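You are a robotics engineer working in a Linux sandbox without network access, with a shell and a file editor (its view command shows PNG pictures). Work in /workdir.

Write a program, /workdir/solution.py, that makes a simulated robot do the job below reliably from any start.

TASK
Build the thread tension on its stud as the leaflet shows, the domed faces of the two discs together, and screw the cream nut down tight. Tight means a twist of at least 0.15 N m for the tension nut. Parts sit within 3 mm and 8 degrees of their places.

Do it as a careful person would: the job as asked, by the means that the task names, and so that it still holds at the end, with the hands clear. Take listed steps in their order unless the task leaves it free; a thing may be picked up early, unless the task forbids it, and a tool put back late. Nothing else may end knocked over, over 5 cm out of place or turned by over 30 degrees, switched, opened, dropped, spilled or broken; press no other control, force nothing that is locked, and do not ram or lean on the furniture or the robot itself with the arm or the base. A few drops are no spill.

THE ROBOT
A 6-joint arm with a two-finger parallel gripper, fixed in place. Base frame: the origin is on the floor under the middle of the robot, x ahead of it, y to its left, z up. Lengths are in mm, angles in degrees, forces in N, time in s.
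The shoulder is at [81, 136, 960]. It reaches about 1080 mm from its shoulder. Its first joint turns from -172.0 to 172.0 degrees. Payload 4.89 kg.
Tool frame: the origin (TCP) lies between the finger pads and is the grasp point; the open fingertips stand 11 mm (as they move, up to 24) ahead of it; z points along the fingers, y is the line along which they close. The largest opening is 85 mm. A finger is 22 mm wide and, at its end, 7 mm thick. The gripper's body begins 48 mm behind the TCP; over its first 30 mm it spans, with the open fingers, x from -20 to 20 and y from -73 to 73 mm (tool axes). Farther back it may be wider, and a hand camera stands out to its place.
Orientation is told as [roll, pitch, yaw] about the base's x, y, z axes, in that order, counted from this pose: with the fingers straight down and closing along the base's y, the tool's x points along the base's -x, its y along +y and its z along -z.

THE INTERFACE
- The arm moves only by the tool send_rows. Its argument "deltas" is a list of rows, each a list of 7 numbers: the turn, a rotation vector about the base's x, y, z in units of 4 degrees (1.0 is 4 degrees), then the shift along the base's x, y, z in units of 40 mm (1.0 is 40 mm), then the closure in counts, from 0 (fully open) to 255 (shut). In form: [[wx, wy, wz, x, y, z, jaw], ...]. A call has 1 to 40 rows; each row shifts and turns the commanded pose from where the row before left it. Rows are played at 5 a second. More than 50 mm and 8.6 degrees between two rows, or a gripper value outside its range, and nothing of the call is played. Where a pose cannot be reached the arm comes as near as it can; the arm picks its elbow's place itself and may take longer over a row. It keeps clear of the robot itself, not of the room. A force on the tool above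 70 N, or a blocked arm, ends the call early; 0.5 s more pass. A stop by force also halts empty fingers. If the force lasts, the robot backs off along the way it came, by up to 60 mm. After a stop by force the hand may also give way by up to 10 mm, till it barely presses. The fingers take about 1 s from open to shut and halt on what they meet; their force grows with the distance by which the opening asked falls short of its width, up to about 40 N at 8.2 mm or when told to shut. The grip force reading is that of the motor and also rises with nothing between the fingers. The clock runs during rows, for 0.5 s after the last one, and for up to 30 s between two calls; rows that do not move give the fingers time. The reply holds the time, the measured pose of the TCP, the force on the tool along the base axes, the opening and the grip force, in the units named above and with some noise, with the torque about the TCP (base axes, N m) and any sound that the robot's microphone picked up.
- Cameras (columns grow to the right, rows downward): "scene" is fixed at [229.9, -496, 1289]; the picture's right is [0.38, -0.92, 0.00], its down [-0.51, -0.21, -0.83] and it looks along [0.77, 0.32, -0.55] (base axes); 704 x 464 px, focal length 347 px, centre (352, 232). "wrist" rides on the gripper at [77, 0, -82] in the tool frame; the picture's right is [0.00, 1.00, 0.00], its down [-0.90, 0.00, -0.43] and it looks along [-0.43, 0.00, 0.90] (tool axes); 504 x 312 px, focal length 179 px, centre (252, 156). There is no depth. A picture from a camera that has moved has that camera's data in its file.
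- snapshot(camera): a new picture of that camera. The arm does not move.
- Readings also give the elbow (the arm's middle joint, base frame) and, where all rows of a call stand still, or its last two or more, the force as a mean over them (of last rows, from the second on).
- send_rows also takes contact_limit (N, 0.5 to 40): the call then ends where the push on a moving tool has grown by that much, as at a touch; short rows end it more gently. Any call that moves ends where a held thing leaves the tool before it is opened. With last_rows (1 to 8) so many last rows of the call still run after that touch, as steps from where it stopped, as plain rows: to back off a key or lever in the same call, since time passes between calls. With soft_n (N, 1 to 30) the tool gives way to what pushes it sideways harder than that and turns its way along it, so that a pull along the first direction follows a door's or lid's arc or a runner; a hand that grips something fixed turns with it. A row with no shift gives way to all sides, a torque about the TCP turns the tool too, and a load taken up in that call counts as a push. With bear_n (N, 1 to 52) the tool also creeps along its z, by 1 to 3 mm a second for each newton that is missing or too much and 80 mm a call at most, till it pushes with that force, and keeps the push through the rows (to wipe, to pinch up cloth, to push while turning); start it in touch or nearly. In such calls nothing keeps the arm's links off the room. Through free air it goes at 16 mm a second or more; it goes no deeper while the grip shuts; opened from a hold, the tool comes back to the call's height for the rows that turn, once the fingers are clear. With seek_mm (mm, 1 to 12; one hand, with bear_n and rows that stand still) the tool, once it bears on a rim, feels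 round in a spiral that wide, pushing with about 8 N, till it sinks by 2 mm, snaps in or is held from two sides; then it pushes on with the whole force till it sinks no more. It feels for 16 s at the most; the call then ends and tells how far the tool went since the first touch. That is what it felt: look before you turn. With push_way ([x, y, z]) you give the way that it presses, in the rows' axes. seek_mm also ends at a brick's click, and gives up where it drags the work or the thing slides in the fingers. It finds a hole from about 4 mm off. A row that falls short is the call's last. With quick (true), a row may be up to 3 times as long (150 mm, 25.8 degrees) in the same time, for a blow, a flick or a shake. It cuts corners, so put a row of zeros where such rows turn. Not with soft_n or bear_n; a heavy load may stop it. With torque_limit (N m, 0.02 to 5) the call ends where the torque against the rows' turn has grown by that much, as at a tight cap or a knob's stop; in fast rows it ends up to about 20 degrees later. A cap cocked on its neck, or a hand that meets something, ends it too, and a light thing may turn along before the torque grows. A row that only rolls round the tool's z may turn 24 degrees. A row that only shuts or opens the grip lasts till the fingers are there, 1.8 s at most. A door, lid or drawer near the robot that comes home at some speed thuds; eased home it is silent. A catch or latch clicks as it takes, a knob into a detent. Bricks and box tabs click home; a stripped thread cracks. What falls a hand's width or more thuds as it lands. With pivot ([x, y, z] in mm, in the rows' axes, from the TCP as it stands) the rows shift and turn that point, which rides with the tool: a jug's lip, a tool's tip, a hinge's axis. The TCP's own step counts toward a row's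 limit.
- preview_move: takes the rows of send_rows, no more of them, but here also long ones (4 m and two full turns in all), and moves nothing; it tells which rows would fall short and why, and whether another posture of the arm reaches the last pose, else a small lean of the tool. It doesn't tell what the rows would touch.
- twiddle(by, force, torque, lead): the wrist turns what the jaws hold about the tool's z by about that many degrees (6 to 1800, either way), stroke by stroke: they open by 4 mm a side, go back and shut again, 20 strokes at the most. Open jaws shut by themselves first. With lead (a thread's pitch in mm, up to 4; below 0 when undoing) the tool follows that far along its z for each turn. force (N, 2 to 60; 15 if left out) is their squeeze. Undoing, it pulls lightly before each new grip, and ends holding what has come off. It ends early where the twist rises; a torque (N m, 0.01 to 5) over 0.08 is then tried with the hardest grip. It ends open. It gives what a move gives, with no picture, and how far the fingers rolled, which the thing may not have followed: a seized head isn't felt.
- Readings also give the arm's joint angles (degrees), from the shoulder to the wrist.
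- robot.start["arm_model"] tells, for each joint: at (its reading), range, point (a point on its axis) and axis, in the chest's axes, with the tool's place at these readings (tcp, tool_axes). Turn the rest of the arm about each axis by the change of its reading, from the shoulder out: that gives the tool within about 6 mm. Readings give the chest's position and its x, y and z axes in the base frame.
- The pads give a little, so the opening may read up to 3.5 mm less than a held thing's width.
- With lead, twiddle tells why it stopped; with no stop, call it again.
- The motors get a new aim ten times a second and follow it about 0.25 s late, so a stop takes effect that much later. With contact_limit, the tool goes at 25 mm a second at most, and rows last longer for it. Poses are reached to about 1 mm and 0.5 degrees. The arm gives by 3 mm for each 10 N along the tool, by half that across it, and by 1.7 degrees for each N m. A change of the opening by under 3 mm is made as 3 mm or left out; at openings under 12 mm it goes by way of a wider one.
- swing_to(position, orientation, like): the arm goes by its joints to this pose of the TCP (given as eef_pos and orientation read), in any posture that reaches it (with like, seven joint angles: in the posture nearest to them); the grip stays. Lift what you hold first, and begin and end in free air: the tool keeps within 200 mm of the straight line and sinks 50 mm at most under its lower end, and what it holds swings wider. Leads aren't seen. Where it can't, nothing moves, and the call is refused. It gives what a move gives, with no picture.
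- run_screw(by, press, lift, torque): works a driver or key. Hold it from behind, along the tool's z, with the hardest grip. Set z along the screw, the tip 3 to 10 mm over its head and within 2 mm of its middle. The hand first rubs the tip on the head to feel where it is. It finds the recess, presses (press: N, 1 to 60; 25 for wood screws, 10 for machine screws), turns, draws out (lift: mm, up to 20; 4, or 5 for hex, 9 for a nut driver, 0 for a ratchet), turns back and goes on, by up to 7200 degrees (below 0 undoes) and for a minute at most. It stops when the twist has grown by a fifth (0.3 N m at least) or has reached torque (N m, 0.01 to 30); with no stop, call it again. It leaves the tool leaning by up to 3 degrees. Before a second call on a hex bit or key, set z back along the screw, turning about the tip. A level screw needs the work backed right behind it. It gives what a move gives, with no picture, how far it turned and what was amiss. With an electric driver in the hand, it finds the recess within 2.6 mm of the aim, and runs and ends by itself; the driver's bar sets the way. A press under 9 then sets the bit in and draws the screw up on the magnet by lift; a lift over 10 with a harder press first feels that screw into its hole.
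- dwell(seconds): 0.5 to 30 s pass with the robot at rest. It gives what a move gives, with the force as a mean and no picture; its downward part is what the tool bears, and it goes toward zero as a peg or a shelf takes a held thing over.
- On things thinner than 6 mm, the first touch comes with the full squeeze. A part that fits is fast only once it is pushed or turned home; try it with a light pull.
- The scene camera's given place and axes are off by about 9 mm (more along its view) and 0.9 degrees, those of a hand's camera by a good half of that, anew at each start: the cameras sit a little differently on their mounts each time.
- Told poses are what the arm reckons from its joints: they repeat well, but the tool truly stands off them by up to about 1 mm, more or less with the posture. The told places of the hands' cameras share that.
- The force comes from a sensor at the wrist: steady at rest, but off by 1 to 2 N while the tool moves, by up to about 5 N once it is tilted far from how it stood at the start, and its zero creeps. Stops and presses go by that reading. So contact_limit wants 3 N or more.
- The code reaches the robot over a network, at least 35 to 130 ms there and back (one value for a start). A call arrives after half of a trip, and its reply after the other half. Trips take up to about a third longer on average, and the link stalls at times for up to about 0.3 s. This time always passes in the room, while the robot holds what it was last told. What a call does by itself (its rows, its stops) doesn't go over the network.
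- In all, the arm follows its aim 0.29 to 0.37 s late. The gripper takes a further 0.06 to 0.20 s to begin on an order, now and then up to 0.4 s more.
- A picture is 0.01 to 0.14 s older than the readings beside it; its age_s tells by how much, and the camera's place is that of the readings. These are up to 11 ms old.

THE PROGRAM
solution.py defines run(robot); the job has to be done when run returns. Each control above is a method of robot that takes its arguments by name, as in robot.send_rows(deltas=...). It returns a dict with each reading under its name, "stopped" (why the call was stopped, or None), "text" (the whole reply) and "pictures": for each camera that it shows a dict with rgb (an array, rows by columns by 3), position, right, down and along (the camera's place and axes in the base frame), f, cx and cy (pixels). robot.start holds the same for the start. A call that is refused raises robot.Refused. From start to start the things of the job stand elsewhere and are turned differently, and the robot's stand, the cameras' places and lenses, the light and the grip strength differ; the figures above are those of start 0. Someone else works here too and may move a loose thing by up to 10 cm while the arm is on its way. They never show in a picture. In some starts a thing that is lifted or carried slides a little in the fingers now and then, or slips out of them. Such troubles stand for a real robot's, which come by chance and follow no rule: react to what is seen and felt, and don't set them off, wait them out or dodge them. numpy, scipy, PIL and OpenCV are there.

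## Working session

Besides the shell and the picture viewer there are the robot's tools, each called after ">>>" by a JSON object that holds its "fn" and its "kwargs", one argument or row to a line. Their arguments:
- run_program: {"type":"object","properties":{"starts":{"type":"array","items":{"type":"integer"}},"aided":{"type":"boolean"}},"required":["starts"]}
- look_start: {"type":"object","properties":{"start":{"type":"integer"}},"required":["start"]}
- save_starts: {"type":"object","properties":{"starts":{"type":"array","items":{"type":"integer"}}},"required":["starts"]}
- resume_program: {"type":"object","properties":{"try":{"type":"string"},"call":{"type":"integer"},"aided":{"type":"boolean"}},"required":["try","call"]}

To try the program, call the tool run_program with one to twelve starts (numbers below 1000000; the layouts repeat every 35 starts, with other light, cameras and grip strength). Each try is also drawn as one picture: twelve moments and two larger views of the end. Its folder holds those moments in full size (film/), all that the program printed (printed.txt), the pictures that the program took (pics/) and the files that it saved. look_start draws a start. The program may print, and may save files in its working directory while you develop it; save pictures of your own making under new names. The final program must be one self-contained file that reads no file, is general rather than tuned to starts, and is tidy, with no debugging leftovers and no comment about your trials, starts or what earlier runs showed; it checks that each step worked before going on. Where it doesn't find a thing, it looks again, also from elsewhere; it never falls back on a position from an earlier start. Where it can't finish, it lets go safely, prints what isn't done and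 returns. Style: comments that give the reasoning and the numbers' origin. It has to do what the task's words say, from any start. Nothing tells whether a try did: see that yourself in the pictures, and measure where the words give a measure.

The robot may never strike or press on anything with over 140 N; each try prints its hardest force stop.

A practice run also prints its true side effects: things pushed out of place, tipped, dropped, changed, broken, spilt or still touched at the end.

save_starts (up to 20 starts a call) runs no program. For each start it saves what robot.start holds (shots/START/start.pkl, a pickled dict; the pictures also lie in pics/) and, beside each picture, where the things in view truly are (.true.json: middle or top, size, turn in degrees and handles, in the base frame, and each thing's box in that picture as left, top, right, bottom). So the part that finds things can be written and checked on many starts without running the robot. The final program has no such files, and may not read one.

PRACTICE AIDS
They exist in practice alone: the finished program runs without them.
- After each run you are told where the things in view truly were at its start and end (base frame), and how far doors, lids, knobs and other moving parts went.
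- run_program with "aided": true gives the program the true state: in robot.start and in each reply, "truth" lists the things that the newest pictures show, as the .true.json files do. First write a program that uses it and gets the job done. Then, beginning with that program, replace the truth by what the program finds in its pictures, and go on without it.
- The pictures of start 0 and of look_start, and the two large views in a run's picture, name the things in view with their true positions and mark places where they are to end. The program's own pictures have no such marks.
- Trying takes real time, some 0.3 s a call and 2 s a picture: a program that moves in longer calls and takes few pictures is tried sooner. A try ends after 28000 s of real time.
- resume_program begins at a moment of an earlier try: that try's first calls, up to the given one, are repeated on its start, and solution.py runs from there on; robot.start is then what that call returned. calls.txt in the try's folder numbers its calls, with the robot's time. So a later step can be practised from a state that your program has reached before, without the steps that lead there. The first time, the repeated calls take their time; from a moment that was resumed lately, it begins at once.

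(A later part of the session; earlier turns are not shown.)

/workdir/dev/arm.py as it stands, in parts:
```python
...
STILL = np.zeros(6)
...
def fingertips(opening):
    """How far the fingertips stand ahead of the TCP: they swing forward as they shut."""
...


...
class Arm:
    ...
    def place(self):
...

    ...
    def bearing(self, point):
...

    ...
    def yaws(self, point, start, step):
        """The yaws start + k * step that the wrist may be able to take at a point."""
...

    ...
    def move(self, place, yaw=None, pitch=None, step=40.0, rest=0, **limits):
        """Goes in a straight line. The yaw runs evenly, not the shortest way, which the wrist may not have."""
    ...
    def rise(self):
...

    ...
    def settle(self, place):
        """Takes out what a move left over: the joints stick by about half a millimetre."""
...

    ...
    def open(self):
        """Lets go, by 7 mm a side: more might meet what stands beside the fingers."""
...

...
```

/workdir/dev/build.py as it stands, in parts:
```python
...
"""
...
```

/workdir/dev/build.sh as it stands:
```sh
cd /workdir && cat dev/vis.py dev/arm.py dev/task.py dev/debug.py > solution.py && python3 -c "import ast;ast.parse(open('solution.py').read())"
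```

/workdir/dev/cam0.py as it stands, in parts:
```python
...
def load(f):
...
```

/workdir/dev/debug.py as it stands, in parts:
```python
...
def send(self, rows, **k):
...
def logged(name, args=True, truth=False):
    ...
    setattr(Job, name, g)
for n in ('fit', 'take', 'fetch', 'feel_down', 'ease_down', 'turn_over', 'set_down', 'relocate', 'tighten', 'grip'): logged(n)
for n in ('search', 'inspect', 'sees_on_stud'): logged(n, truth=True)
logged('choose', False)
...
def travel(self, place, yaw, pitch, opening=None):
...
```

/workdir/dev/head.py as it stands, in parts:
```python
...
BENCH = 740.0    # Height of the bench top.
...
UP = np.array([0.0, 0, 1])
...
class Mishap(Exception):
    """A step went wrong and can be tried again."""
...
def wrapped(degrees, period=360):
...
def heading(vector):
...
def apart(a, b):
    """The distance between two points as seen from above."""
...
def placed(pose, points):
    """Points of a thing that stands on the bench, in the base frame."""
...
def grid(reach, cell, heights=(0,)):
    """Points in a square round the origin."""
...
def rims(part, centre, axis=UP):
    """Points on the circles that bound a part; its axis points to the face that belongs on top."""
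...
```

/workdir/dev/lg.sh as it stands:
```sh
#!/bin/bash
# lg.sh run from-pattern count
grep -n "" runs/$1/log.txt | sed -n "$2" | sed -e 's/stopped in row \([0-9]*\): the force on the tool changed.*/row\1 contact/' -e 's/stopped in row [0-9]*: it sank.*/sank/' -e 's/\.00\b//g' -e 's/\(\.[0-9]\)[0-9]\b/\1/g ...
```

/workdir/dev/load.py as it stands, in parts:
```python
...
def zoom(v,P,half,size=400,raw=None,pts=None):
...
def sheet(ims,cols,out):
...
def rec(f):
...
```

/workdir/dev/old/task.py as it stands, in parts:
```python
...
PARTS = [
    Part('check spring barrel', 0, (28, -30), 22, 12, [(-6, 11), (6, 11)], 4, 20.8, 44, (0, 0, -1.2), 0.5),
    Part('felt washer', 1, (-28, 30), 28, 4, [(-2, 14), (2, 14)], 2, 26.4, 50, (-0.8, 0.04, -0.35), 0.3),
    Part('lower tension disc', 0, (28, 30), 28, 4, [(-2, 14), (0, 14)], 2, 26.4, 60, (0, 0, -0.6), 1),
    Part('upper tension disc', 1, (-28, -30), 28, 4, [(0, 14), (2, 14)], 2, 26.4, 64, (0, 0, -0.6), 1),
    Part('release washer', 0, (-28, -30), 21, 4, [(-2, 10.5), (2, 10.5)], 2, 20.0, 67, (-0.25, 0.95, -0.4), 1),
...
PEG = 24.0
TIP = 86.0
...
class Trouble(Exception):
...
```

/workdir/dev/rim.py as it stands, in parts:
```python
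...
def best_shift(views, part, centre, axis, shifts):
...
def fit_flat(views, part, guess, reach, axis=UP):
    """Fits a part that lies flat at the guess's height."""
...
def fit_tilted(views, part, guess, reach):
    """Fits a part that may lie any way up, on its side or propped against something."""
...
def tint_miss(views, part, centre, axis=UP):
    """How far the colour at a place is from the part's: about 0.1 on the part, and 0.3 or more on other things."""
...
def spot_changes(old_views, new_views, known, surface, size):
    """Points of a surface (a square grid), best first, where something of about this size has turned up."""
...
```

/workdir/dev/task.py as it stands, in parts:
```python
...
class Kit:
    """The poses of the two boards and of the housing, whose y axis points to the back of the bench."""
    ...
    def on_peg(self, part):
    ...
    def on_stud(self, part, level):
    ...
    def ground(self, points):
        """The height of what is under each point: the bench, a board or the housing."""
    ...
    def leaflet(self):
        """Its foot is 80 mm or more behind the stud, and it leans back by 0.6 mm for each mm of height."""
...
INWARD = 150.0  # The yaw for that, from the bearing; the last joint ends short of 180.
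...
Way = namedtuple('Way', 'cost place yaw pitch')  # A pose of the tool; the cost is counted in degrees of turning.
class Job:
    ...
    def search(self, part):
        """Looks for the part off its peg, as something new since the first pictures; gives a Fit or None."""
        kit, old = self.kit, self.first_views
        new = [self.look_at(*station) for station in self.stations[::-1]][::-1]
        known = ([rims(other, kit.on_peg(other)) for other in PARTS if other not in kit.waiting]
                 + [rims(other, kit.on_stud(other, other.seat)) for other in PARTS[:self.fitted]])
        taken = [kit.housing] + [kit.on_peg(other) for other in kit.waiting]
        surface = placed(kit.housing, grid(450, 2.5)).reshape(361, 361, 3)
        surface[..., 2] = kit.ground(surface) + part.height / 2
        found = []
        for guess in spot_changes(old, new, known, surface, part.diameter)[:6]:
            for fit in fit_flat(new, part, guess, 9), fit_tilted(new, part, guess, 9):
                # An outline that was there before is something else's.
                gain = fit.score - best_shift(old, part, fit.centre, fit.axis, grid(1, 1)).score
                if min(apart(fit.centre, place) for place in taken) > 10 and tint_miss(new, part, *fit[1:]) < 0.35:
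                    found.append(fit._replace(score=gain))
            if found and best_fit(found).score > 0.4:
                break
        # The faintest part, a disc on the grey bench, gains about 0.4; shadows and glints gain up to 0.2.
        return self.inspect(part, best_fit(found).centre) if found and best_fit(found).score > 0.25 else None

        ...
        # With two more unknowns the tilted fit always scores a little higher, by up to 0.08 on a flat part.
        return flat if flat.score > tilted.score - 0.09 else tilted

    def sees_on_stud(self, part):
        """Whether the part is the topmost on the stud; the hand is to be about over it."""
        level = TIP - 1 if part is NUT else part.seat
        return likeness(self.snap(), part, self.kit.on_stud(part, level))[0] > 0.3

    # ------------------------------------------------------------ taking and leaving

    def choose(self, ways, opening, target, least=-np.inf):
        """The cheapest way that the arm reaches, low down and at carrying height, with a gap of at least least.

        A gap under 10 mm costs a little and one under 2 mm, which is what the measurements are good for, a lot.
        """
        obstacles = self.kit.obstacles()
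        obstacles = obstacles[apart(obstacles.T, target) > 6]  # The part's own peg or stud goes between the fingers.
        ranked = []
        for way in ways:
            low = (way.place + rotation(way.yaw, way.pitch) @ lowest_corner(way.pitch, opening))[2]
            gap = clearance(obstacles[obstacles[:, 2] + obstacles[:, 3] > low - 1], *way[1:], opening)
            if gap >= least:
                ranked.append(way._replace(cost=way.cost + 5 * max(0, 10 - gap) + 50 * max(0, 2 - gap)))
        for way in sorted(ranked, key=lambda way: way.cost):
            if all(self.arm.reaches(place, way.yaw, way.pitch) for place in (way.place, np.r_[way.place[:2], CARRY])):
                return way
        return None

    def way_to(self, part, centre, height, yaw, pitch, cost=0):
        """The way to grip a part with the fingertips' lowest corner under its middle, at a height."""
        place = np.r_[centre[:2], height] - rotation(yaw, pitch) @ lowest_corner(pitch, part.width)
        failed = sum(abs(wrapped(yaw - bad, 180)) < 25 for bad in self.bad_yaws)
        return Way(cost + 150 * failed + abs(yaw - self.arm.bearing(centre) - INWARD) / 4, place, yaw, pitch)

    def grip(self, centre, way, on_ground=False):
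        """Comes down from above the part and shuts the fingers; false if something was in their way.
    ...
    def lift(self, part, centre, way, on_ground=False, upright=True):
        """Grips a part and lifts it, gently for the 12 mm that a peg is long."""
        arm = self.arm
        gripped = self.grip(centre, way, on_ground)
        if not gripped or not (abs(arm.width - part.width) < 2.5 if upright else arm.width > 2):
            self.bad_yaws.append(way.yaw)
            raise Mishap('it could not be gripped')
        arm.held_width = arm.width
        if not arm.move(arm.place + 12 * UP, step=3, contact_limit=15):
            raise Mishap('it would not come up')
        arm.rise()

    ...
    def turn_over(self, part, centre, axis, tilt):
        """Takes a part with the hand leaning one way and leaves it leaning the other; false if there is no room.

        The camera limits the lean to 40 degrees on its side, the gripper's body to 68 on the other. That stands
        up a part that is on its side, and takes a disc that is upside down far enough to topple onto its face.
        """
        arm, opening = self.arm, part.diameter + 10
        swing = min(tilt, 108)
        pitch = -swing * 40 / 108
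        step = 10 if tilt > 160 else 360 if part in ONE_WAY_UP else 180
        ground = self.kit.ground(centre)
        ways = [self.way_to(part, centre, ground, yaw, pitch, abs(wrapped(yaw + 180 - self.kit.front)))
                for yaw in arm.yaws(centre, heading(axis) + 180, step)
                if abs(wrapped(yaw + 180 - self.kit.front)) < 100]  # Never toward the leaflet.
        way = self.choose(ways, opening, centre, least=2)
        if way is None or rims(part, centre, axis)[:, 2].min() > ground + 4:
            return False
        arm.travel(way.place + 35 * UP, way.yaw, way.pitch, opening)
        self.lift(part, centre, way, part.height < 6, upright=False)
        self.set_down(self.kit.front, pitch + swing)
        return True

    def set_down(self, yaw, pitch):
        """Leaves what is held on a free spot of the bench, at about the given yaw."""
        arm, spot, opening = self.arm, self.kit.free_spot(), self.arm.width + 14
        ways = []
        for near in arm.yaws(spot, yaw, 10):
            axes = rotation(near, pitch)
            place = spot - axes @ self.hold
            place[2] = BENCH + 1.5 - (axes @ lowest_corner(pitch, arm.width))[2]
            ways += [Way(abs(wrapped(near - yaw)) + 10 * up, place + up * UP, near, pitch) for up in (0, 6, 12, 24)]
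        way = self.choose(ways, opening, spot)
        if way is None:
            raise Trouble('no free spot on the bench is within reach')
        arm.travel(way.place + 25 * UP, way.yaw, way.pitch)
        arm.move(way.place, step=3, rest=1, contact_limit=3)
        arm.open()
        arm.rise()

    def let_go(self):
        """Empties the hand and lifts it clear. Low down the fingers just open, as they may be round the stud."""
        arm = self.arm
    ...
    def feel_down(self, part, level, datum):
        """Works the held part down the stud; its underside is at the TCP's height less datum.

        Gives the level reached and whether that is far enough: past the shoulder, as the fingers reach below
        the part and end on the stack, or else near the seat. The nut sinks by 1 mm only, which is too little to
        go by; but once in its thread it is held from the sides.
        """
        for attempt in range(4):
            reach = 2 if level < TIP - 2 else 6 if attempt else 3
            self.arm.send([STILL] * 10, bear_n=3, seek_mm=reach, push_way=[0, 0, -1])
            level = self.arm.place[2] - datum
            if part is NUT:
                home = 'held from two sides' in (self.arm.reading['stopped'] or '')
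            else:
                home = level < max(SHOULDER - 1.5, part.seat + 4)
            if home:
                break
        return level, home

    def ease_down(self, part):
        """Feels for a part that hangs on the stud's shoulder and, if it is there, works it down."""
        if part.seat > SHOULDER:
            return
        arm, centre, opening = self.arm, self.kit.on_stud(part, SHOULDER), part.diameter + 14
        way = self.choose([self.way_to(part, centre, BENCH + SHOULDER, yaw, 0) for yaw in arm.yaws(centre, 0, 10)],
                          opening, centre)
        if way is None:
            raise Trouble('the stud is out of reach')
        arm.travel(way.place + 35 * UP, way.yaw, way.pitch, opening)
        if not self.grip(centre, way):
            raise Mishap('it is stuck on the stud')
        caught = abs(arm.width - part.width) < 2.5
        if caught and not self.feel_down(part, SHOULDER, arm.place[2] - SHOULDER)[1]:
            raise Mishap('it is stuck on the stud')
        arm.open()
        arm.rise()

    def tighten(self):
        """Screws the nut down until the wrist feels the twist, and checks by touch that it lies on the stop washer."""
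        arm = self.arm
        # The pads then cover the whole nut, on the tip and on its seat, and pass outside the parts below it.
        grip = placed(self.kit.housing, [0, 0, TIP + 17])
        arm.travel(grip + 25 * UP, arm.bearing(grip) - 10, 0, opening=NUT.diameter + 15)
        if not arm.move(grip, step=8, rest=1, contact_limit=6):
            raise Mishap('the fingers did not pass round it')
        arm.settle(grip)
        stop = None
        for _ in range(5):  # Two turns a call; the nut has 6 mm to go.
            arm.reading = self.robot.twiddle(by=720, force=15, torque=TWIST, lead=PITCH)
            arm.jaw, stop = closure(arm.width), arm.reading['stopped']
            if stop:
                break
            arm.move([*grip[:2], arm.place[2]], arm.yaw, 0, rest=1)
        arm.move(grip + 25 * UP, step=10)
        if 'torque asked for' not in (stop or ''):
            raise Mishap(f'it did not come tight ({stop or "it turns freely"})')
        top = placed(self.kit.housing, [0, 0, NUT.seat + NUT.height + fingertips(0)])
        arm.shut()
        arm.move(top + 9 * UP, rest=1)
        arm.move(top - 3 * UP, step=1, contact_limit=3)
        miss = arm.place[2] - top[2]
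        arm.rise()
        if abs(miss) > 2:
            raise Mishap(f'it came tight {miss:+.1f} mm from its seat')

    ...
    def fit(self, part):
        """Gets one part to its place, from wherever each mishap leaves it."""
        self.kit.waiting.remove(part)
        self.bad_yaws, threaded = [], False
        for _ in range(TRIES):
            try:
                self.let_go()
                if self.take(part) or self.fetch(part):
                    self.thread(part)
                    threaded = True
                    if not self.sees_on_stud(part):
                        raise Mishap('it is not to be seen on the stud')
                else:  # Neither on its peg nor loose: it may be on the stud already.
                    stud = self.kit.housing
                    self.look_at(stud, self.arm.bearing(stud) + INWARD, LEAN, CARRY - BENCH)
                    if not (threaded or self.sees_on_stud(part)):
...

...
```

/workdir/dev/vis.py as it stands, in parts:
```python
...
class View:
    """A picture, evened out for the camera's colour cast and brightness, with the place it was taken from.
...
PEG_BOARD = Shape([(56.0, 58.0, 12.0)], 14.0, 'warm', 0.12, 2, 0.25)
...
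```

```bash
cd /workdir && grep -c "def feel_top" dev/task.py; cat > dev/ed.py <<'EOF'
def edit(p, pairs):
    s=open(p).read()
    for a,b in pairs:
        assert s.count(a)==1,(p,a,s.count(a))
        s=s.replace(a,b)
    open(p,'w').write(s)
def between(p,a,b):
    s=open(p).read(); i=s.index(a); return s[i:s.index(b,i)]
EOF
python3 - <<'EOF'
exec(open('/workdir/dev/ed.py').read())
T='dev/task.py'
edit(T,[
(between(T,"    def sees_on_stud(","    # ------------------------------------------------------------ taking"),""),
("""        obstacles = obstacles[apart(obstacles.T, target) > 6]  # The part's own peg or stud goes between the fingers.
""","""        obstacles = obstacles[apart(obstacles.T, target) > 6]  # The part's own peg or stud goes between the fingers.
        # The hand comes straight down, so it must also clear each thing as if that stood lower.
        obstacles = np.vstack([obstacles - [0, 0, drop, 0] for drop in (0, 8, 16, 24)])
"""),
("""        arm.held_width = arm.width
        if not arm.move""","""        arm.held_width, self.bad_yaws = arm.width, []
        if not arm.move"""),
("""        ways = [self.way_to(part, centre, ground, yaw, pitch, abs(wrapped(yaw + 180 - self.kit.front)))
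                for yaw in arm.yaws(centre, heading(axis) + 180, step)
                if abs(wrapped(yaw + 180 - self.kit.front)) < 100]  # Never toward the leaflet.
        way = self.choose(ways, opening, centre, least=2)
""","""        ways = [self.way_to(part, centre, ground, yaw, pitch, abs(wrapped(yaw + 180 - self.kit.front)))
                for yaw in arm.yaws(centre, heading(axis) + 180, step)
                if abs(wrapped(yaw + 180 - self.kit.front)) < 100 and not self.failures(yaw)]  # Never to the leaflet.
        way = self.choose(ways, opening, centre, least=3)
"""),
("""    def way_to(self, part, centre, height, yaw, pitch, cost=0):""","""    def failures(self, yaw):
        return sum(abs(wrapped(yaw - bad, 180)) < 25 for bad in self.bad_yaws)

    def way_to(self, part, centre, height, yaw, pitch, cost=0):"""),
("""        failed = sum(abs(wrapped(yaw - bad, 180)) < 25 for bad in self.bad_yaws)
        return Way(cost + 150 * failed + abs(yaw - self.arm.bearing(centre) - INWARD) / 4, place, yaw, pitch)
""","""        cost += 150 * self.failures(yaw) + abs(yaw - self.arm.bearing(centre) - INWARD) / 4
        return Way(cost, place, yaw, pitch)
"""),
("""        arm.open()
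        if not home:  # Held askew, it jams on the stud; once free it hangs straight.
            self.ease_down(part)
        arm.rise()
""","""        arm.open()  # Also if it jams on the way, as when it is held askew: once free it hangs straight.
        arm.rise()
"""),
(between(T,"    def ease_down(","    def tighten("),'''    def feel_top(self, expected):
        """The level of the stack's top, by touch with a fingertip on either side of the stud; 4 mm short at most."""
        arm, stud = self.arm, self.kit.housing
        opening = 14  # Passes the stud with 3 mm to spare, and still meets the smallest washer.

        def over(level):
            return placed(stud, [0, 0, level + fingertips(opening)])

        yaw = np.clip(arm.yaw, arm.bearing(stud) - INWARD, arm.bearing(stud) + INWARD)
        arm.travel(over(TIP + 23), yaw, 0, opening)
        arm.settle(over(TIP + 23))
        if arm.move(over(expected + 5), step=3, contact_limit=4):
            arm.move(over(expected - 8), step=1, contact_limit=3)
        arm.send([STILL] * 2)
        level = arm.place[2] - over(0)[2]
        arm.rise()
        return level

    def check_stack(self, part):
        """Makes sure by the stack's height that the part is on the stud, and works it down if it hangs."""
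        top = (TIP - 1 if part is NUT else part.seat) + part.height
        for _ in range(3):
            level = self.feel_top(top)
            # The thinnest part adds 3.5 mm where the fingertips meet it, and a touch is good to about 1 mm.
            if level < part.seat + 1.8:
                raise Mishap('it is not on the stud')
            if level < top + 2.5:
                return
            self.ease_down(part, level - part.height)
        raise Mishap('it is stuck on the stud')

    def ease_down(self, part, level):
        """Takes a part that hangs on the stud at a level, and feels it on down."""
        arm, centre, opening = self.arm, self.kit.on_stud(part, level), part.diameter + 14
        way = self.choose([self.way_to(part, centre, BENCH + level, yaw, 0) for yaw in arm.yaws(centre, 0, 10)],
                          opening, centre)
        if way is None:
            raise Trouble('the stud is out of reach')
        arm.travel(way.place + 35 * UP, way.yaw, way.pitch, opening)
        if self.grip(centre, way) and abs(arm.width - part.width) < 2.5:
            self.feel_down(part, level, arm.place[2] - level)
        self.let_go()

'''),
(between(T,"        top = placed(self.kit.housing, [0, 0, NUT.seat","        if abs(miss) > 2:"),"""        miss = self.feel_top(NUT.seat + NUT.height) - NUT.seat - NUT.height
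"""),
("        self.bad_yaws, threaded = [], False\n",""),
(between(T,"                    threaded = True\n","                if part is NUT:\n                    self.tighten"),"""                self.check_stack(part)  # If it was neither on its peg nor loose, it may have fallen onto the stud.
"""),
])
edit('dev/debug.py',[("'grip'): logged(n)","'grip', 'feel_top', 'check_stack'): logged(n)"),("'inspect', 'sees_on_stud')","'inspect')")])
EOF
cat > dev/t25.py <<'EOF'
exec(open('/workdir/dev/load.py').read())
d=sys.argv[1]; last=int(sys.argv[2]); part=PARTS[int(sys.argv[3])]; true=np.array(eval(sys.argv[4]),float)
F=sorted(glob.glob(d+'/[0-9]*.pkl'))
r,_=rec(F[last-1]); mount=r['job']['mount']
def V(f): return View(pickle.load(open(f,'rb'))['pictures']['wrist'],mount)
old=[V(f) for f in F[1:6]]; new=[V(f) for f in F[last-5:last]][::-1]
kit=Kit(r['job']['boards'],r['job']['housing']); n=r['job']['done']; kit.waiting=list(PARTS[n+1:])
known=([rims(o,kit.on_peg(o)) for o in PARTS if o not in kit.waiting]+[rims(o,kit.on_stud(o,o.seat)) for o in PARTS[:n]])
surface=placed(kit.housing,grid(450,2.5)).reshape(361,361,3); surface[...,2]=kit.ground(surface)+part.height/2
G=spot_changes(old,new,known,surface,part.diameter); print(len(G),G[:8])
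for g in list(G[:3])+[true]:
    for fit in fit_flat(new,part,g,9),fit_tilted(new,part,g,9):
        print(g,fit,'old %.2f tint %.2f'%(best_shift(old,part,fit.centre,fit.axis,grid(1,1)).score,tint_miss(new,part,*fit[1:])))
sheet([zoom(v,true,40,240,pickle.load(open(f,'rb'))['pictures']['wrist']['rgb']) for v,f in zip(new,F[last-5:last][::-1])],5,'dev/m1.png')
EOF
python3 dev/t25.py runs/026_start0 165 6 "[654,-414,763]"
```

```text
0
21 [[ 889.34 -478.07  756.  ]
 [ 896.88 -420.58  756.  ]
 [ 731.84 -480.47  773.  ]
 [ 616.87 -425.39  756.  ]
 [ 704.33 -487.95  773.  ]
 [ 606.91 -367.88  756.  ]
 [1169.07 -875.76  742.  ]
 [ 851.57 -885.55  742.  ]]
[ 889.34 -478.07  756.  ] Fit(score=np.float32(0.311443), centre=array([ 899.09, -482.82,  756.  ]), axis=array([0., 0., 1.])) old 0.34 tint 0.71
[ 889.34 -478.07  756.  ] Fit(score=np.float32(0.61284274), centre=array([ 901.34, -480.07,  760.  ]), axis=array([ 0.56,  0.69, -0.46])) old 0.38 tint 0.66
[ 896.88 -420.58  756.  ] Fit(score=np.float32(0.23242965), centre=array([ 902.38, -420.08,  756.  ]), axis=array([0., 0., 1.])) old 0.42 tint 0.67
[ 896.88 -420.58  756.  ] Fit(score=np.float32(0.57879937), centre=array([ 907.88, -420.58,  760.  ]), axis=array([ 0.53,  0.78, -0.35])) old 0.42 tint 0.65
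[ 731.84 -480.47  773.  ] Fit(score=np.float32(0.43287534), centre=array([ 722.84, -486.97,  773.  ]), axis=array([0., 0., 1.])) old 0.13 tint 0.45
[ 731.84 -480.47  773.  ] Fit(score=np.float32(0.6787253), centre=array([ 721.84, -482.47,  786.5 ]), axis=array([ 0.19,  0.9 , -0.39])) old 0.18 tint 0.56
[ 654. -414.  763.] Fit(score=np.float32(0.47332907), centre=array([ 657.25, -416.25,  763.  ]), axis=array([0., 0., 1.])) old 0.50 tint 0.36
[ 654. -414.  763.] Fit(score=np.float32(0.8315568), centre=array([ 653.5, -414. ,  761.5]), axis=array([-0.84,  0.54, -0.  ])) old 0.28 tint 0.05
```

View /workdir/dev/m1.png

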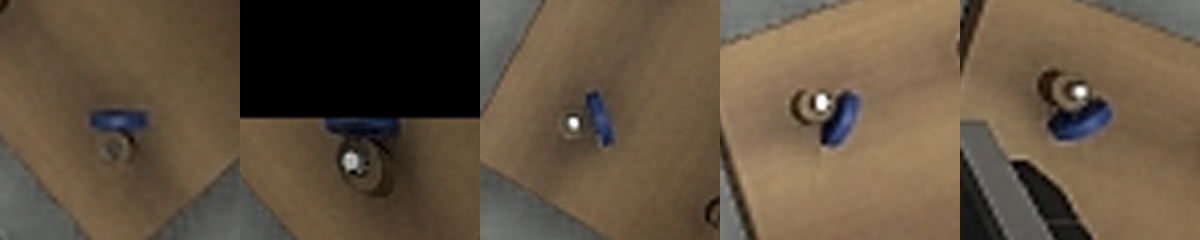

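```bash
cd /workdir && python3 - <<'EOF'
exec(open('/workdir/dev/ed.py').read())
edit('dev/task.py',[
("""        found = []
        for guess in spot_changes(old, new, known, surface, part.diameter)[:6]:
""","""        # Its own peg has changed in any case, so that a part right beside it is no news: look there as well.
        beside_peg = kit.on_peg(part) - (PEG - PEG_BOARD.top) * UP
        found = []
        for guess in [*spot_changes(old, new, known, surface, part.diameter)[:6], beside_peg]:
""")])
EOF
python3 dev/build.py dev/x5.py; cat > dev/sum.py <<'EOF'
import sys,re,glob
for d in sorted(glob.glob(f'/workdir/runs/{sys.argv[1]}*')):
    L=open(d+'/log.txt').read().split('\n')
    print(d.split('/')[-1],'tops',' '.join('%.1f'%(float(l.split()[3])-float(l.split()[1])) for l in L if l.startswith('feel_top') and 'RAISED' not in l),
      '| detours',sum('DETOUR' in l for l in L),'relocate',sum(l.startswith('relocate') for l in L),'ease',sum(l.startswith('ease_down') for l in L),'turn',sum(l.startswith('turn_over') and l.endswith('True') for l in L),
      'blocked',sum('blocked' in l for l in L), 'short',sum('fell short' in l for l in L))
EOF
```

```text
(no output)
```

>>> {"fn": "run_program", "kwargs": {
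  "starts": [2,13,20,31],
  "aided": true
}}

```text
start 2: the program ran to its end; ended at 1472 s after 742 calls; force stops 0; side effects: none; picture: runs/027_start2/film.png
truly, at the start (base frame, mm): check spring barrel middle [330.0, 565.0, 770.0], turned -88.0 degrees; felt washer middle [349.0, 854.0, 766.0], turned -123.0 degrees; tension disc middle [390.0, 567.0, 766.0], turned -88.0 degrees; tension disc middle [299.0, 886.0, 766.0], turned -123.0 degrees; release washer middle [328.0, 621.0, 766.0], turned -88.0 degrees; cone spring middle [269.0, 839.0, 772.0], turned -123.0 degrees; tension nut middle [319.0, 807.0, 770.0], turned -123.0 degrees
truly, at the end (base frame, mm): tension disc middle [388.0, 720.0, 793.0], turned -76.0 degrees; cone spring middle [388.0, 720.0, 807.0], turned 106.0 degrees; tension nut middle [388.0, 720.0, 825.0], turned 106.0 degrees; leaflet middle [587.0, 741.0, 873.0], turned -92.0 degrees; peg board middle [360.0, 597.0, 754.0], turned -87.0 degrees; peg board middle [310.0, 847.0, 754.0], turned -122.0 degrees; yellow plug middle [457.0, 395.0, 748.0], turned -90.0 degrees; ram middle [438.0, 1077.0, 794.0], turned -90.0 degrees; return spring middle [348.0, 1107.0, 789.0], turned -90.0 degrees; yellow lead middle [324.0, 340.0, 743.0]; edge fence middle [523.0, 1100.0, 753.0], turned -90.0 degrees
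The check spring barrel: it slipped out of the fingers.
The felt washer: it slipped out of the fingers.
The disc with its dome up: it slipped out of the fingers.
The disc with its dome down: it slipped out of the fingers.
The release washer: it slipped out of the fingers.
The cone spring: it slipped out of the fingers.
The stop washer: it slipped out of the fingers.
The tension nut: it slipped out of the fingers.
All eight parts are on the stud and the nut is tight.

start 13: the program ran to its end; ended at 497 s after 308 calls; force stops 0; side effects: none; picture: runs/027_start13/film.png
truly, at the start (base frame, mm): check spring barrel middle [479.0, -398.0, 770.0], turned 170.0 degrees; felt washer middle [773.0, -382.0, 766.0], turned 171.0 degrees; tension disc middle [469.0, -457.0, 766.0], turned 170.0 degrees; tension disc middle [782.0, -322.0, 766.0], turned 171.0 degrees; release washer middle [534.0, -408.0, 766.0], turned 170.0 degrees; cone spring middle [726.0, -314.0, 772.0], turned 171.0 degrees; stop washer middle [524.0, -467.0, 766.0], turned 170.0 degrees; tension nut middle [718.0, -373.0, 770.0], turned 171.0 degrees; yellow lead middle [290.0, -374.0, 743.0]; peg board middle [501.0, -433.0, 754.0], turned 170.0 degrees
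truly, at the end (base frame, mm): check spring barrel middle [670.0, -438.0, 777.0], turned 80.0 degrees; felt washer middle [729.0, -418.0, 745.0], turned 162.0 degrees; tension disc middle [469.0, -458.0, 766.0], turned 170.0 degrees; tension disc middle [782.0, -322.0, 766.0], turned 171.0 degrees; release washer middle [528.0, -409.0, 764.0], turned 155.0 degrees; cone spring middle [726.0, -314.0, 772.0], turned 171.0 degrees; stop washer middle [524.0, -467.0, 766.0], turned 170.0 degrees; tension nut middle [718.0, -373.0, 770.0], turned 171.0 degrees; peg board middle [750.0, -348.0, 754.0], turned 171.0 degrees; peg board middle [502.0, -433.0, 754.0], turned 170.0 degrees; leaflet middle [589.0, -642.0, 873.0], turned 178.0 degrees; thumb nut middle [1001.0, -398.0, 770.0], turned 180.0 degrees; ram middle [1027.0, -488.0, 794.0], turned -180.0 degrees; return spring middle [1057.0, -398.0, 789.0], turned 180.0 degrees; edge fence middle [1050.0, -573.0, 753.0], turned 180.0 degrees; peg board middle [1085.0, -398.0, 754.0], turned -180.0 degrees
The check spring barrel: it slipped out of the fingers.
The felt washer: it slipped out of the fingers.
The felt washer: it could not be gripped.
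The felt washer: it could not be gripped.
The felt washer: it could not be gripped.
The felt washer: it could not be gripped.
The felt washer: it could not be gripped.
The felt washer: it could not be gripped.
The felt washer: it could not be gripped.
Stopped: the felt washer could not be fitted in 8 tries. Not fitted: felt washer, disc with its dome up, disc with its dome down, release washer, cone spring, stop washer, tension nut.

start 20: the program ran to its end; ended at 915 s after 506 calls; force stops 4, the hardest at 427 N; side effects: pressed on wall bench with the arm or base; pressed on tension bracket with the arm or base; picture: runs/027_start20/film.png
truly, at the start (base frame, mm): check spring barrel middle [614.0, -317.0, 770.0], turned 142.0 degrees; felt washer middle [885.0, -447.0, 766.0], turned -175.0 degrees; tension disc middle [577.0, -364.0, 766.0], turned 142.0 degrees; tension disc middle [880.0, -387.0, 766.0], turned -175.0 degrees; tension nut middle [829.0, -452.0, 770.0], turned -175.0 degrees; yellow lead middle [340.0, -374.0, 743.0]; yellow plug middle [285.0, -507.0, 748.0], turned -180.0 degrees; yellow plug middle [395.0, -507.0, 748.0], turned 180.0 degrees; blue plug middle [235.0, -499.0, 747.0], turned 180.0 degrees
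truly, at the end (base frame, mm): leaflet middle [762.0, -630.0, 873.0], turned 176.0 degrees; peg board middle [856.0, -442.0, 754.0], turned -176.0 degrees; ram middle [1077.0, -488.0, 794.0], turned -180.0 degrees; thumb nut middle [1051.0, -398.0, 770.0], turned 180.0 degrees; peg board middle [617.0, -358.0, 754.0], turned 142.0 degrees; edge fence middle [1100.0, -573.0, 753.0], turned 180.0 degrees; return spring middle [1107.0, -398.0, 789.0], turned 180.0 degrees; pin rack middle [1135.0, -488.0, 758.0], turned -180.0 degrees; peg board middle [1135.0, -398.0, 754.0], turned -180.0 degrees; thumb nut middle [1163.0, -398.0, 770.0], turned 180.0 degrees; ball knob middle [1170.0, -320.0, 755.0], turned 180.0 degrees; return spring middle [1219.0, -398.0, 789.0], turned 180.0 degrees
The check spring barrel: it slipped out of the fingers.
The felt washer: it slipped out of the fingers.
The disc with its dome up: it slipped out of the fingers.
The disc with its dome up: stopped in row 1: the held thing left the tool; the commanded pose is now the measured one.
The disc with its dome up: stopped in row 2: the held thing left the tool; the commanded pose is now the measured one.
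The disc with its dome down: it slipped out of the fingers.
The disc with its dome down: it could not be gripped.
The disc with its dome down: stopped in row 2: the held thing left the tool; the commanded pose is now the measured one.
The disc with its dome down: it slipped out of the fingers.
The disc with its dome down: the arm fell short of a pose.
The disc with its dome down: stopped in row 2: the force on the tool passed its limit at 402 N (the readings are from after the stop); the commanded pose is now the measured one.
The disc with its dome down: stopped in row 1: the force on the tool passed its limit at 263 N (the readings are from after the stop); the commanded pose is now the measured one.
The disc with its dome down: stopped in row 1: the force on the tool passed its limit at 279 N (the readings are from after the stop); the commanded pose is now the measured one.
Stopped: the disc with its dome down could not be fitted in 8 tries. Not fitted: disc with its dome down, release washer, cone spring, stop washer, tension nut.
The hand could not be lifted clear: stopped in row 1: the arm was blocked (arm near the robot's body); the commanded pose is now the measured one.

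start 31: the program ran to its end; ended at 870 s after 499 calls; force stops 0; side effects: none; picture: runs/027_start31/film.png
truly, at the start (base frame, mm): check spring barrel middle [405.0, -460.0, 770.0], turned -178.0 degrees; felt washer middle [820.0, -482.0, 766.0], turned -168.0 degrees; tension disc middle [407.0, -520.0, 766.0], turned -178.0 degrees; tension disc middle [808.0, -423.0, 766.0], turned -168.0 degrees; release washer middle [461.0, -457.0, 766.0], turned -178.0 degrees; cone spring middle [753.0, -435.0, 772.0], turned -168.0 degrees; stop washer middle [463.0, -517.0, 766.0], turned -178.0 degrees; tension nut middle [766.0, -494.0, 770.0], turned -168.0 degrees; peg board middle [434.0, -489.0, 754.0], turned -178.0 degrees; leaflet middle [622.0, -667.0, 873.0], turned -179.0 degrees; yellow plug middle [295.0, -557.0, 748.0], turned 180.0 degrees; yellow lead middle [240.0, -424.0, 743.0]
truly, at the end (base frame, mm): check spring barrel middle [620.0, -488.0, 777.0], turned 124.0 degrees; felt washer middle [620.0, -488.0, 785.0], turned -11.0 degrees; tension disc middle [485.0, -499.0, 756.0], turned 170.0 degrees; tension disc middle [808.0, -423.0, 766.0], turned -168.0 degrees; cone spring middle [753.0, -435.0, 772.0], turned -168.0 degrees; stop washer middle [463.0, -519.0, 766.0], turned 172.0 degrees; tension nut middle [766.0, -494.0, 770.0], turned -168.0 degrees; peg board middle [434.0, -490.0, 754.0], turned -178.0 degrees; leaflet middle [622.0, -667.0, 873.0], turned -179.0 degrees; yellow plug middle [295.0, -557.0, 748.0], turned 180.0 degrees; yellow lead middle [240.0, -424.0, 743.0]; yellow plug middle [185.0, -557.0, 748.0], turned -180.0 degrees; peg board middle [787.0, -459.0, 754.0], turned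 -168.0 degrees; blue plug middle [135.0, -549.0, 747.0], turned 180.0 degrees
The check spring barrel: it slipped out of the fingers.
The check spring barrel: it could not be gripped.
The felt washer: it slipped out of the fingers.
The disc with its dome up: it slipped out of the fingers.
The disc with its dome up: stopped in row 2: the held thing left the tool; the commanded pose is now the measured one.
The disc with its dome up: stopped in row 1: the held thing left the tool; the commanded pose is now the measured one.
The disc with its dome up: it slipped out of the fingers.
The disc with its dome up: it could not be gripped.
The disc with its dome up: it could not be gripped.
The disc with its dome up: stopped in row 1: the held thing left the tool; the commanded pose is now the measured one.
The disc with its dome up: it could not be gripped.
Stopped: the disc with its dome up could not be fitted in 8 tries. Not fitted: disc with its dome up, disc with its dome down, release washer, cone spring, stop washer, tension nut.
```

```bash
cd /workdir && python3 dev/sum.py 027; n=$(grep -n "fell short" runs/027_start20/log.txt | head -1 | cut -d: -f1); dev/lg.sh 027_start20 "$((n-22)),\$p" 200 | sed -e 's/disc_with_its_//' | grep -v "search.*truth" | head -40; cat > dev/t26.py <<'EOF'
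exec(open('/workdir/dev/load.py').read())
for f in sorted(glob.glob(sys.argv[1]+'/[0-9]*.pkl'))[int(sys.argv[2]):]:
    r=pickle.load(open(f,'rb'))['arm']; print(f[-16:],r['time'],r['eef_pos'],r['orientation'],r['joint angles'], r.get('out of reach, approached as far as the arm can',''))
EOF
python3 dev/t26.py runs/027_start20 -6; tail -22 runs/027_start20/calls.txt | tr '\n' ';'
```

```text
027_start13 tops 0.4 | detours 0 relocate 8 ease 0 turn 0 blocked 0 short 0
027_start2 tops 0.6 0.7 0.8 0.7 0.5 -5.5 0.6 0.3 0.9 | detours 1 relocate 9 ease 0 turn 3 blocked 0 short 0
027_start20 tops 0.3 0.2 0.3 | detours 6 relocate 9 ease 0 turn 1 blocked 1 short 2
027_start31 tops 0.4 0.3 | detours 0 relocate 10 ease 0 turn 2 blocked 0 short 0
182:  > shut 818.4 (747, -342.1, 765.1) (0.1, -40.4, -90.1) F (-0.0, -0.6, 4.6) w 27 29.7  
183:grip [ 747.5 -348.8 742. ] (53.4, [ 747.5 -342.1 765.1], -90, -40) True -> True
184:  > MISHAP 820 (747.1, -342.1, 776.3) (0.2, -40.3, -90.1) F (0.9, -1.1, 2) w 0 24.3 stopped in row 5: the held thing left the tool; the commanded pose is now the measured one 
185:turn_over RAISED Mishap('it slipped out of the fingers')
186:fetch RAISED Mishap('it slipped out of the fingers')
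187:choose -> (11.8, [ 881.3 -387.1 780.9 ], 77.2, 30)
188:DETOUR [ 881.3 -387.1 815.9 ] 77.2 30
191:choose -> (11.8, [ 881.5 -386.9 780.9 ], 77.2, 30)
194:inspect dome_down [ 740.5 -344.8 736.5 ] -> (0.8, [ 738.8 -348.3 742. ], [-0. -0. -1.]) truth 125_look_at (([ 720. -438. 789.], 0), ([ 739. -348. 742.], 0))
196:choose -> (53.3, [ 738.8 -341.6 765.1], -90, -40)
197:  > STOP 883.8 (738.4, -340.8, 764.3) (0.1, -40.1, -90) F (0.5, -0.9, 3.4) w 37.6 0 row18 contact
198:  > shut 888 (739.4, -341.5, 765.1) (0.1, -40.1, -90) F (0.4, -1.0, 4.0) w 26.2 29.7  
199:grip [ 738.8 -348.3 742. ] (53.3, [ 738.8 -341.6 765.1], -90, -40) True -> True
200:choose -> (20, [ 758.1 -325.4 760.5], 70.1, 68)
201:set_down 90.1 68 -> None
202:turn_over dome_down [ 738.8 -348.3 742. ] [-0. -0. -1.] 180 -> True
203:  > MISHAP 906.6 (765.4, -367.6, 783) (-65.9, 71, 1.7) F (-127.2, -0.4, 98.9) w 58.1 0 stopped in row 2: the force on the tool passed its limit at 427 N (the readings are from a 
204:search RAISED Mishap('the arm fell short of a pose')
205:fetch RAISED Mishap('the arm fell short of a pose')
206:  > MISHAP 910.3 (828.3, -473.8, 858.5) (-66.1, 55.5, 7.2) F (27.3, -21.8, -6.7) w 27.7 0 stopped in row 2: the force on the tool passed its limit at 402 N (the readings are from a 
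207:  > MISHAP 911.4 (816.3, -517.9, 867.4) (-75, 53.9, -4.1) F (19, -21.6, 2.3) w 20.1 0.1 stopped in row 1: the force on the tool passed its limit at 263 N (the readings are from a 
208:  > MISHAP 912.5 (823.4, -546.2, 858.5) (-62.1, 57.5, 8.7) F (-0.1, 0.1, 2.8) w 26.2 0.1 stopped in row 1: the force on the tool passed its limit at 279 N (the readings are from a 
210:  > MISHAP 914.4 (831.1, -536.4, 840.4) (-68.6, 48.9, 3.7) F (174.7, -116.5, 5) w 61.9 0.1 stopped in row 1: the arm was blocked (arm near the robot's body); the commanded pose is n 
/120_look_at.pkl 849.1 [696.0, -354.1, 910.0] [0.3, 10.3, 40.2] [-36.4, 38.9, 0.0, 71.8, 107.9, 99.9, -76.3] 
/121_look_at.pkl 852.2 [779.4, -394.7, 910.3] [-0.2, -5.4, -29.9] [-38.3, 46.9, 0.0, 59.1, 111.4, 89.4, -8.3] 
/122_look_at.pkl 854.1 [707.8, -372.2, 1000.2] [0.0, 0.0, -29.9] [-40.2, 35.7, 0.0, 63.5, 99.3, 90.0, -10.4] 
/123_look_at.pkl 860.8 [731.8, -304.8, 872.4] [0.1, -20.1, -76.7] [-30.2, 37.2, 0.0, 87.4, 138.8, 104.4, 44.8] 
/124_look_at.pkl 864.6 [703.7, -361.5, 872.3] [-0.2, -19.7, 23.2] [-45.8, 36.2, 0.0, 87.2, 131.0, 71.7, -67.8] 
/125_look_at.pkl 868.7 [696.0, -278.3, 874.4] [0.1, 30.0, 123.0] [-30.2, 31.6, 0.0, 104.9, 163.7, 103.1, -156.3] 
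485 864.7 s snapshot;486 868.7 s send_rows;487 868.8 s snapshot;488 876.1 s send_rows;489 877.7 s send_rows;490 879.4 s send_rows;491 883.8 s send_rows;492 884.9 s send_rows;493 886.0 s send_rows;494 888.0 s send_rows;495 889.7 s send_rows;496 891.3 s send_rows;497 897.3 s send_rows;498 899.0 s send_rows;499 901.8 s send_rows;500 903.1 s send_rows;501 904.7 s send_rows;502 906.6 s send_rows;503 910.3 s send_rows;504 911.4 s send_rows;505 912.5 s send_rows;506 914.4 s send_rows;
```

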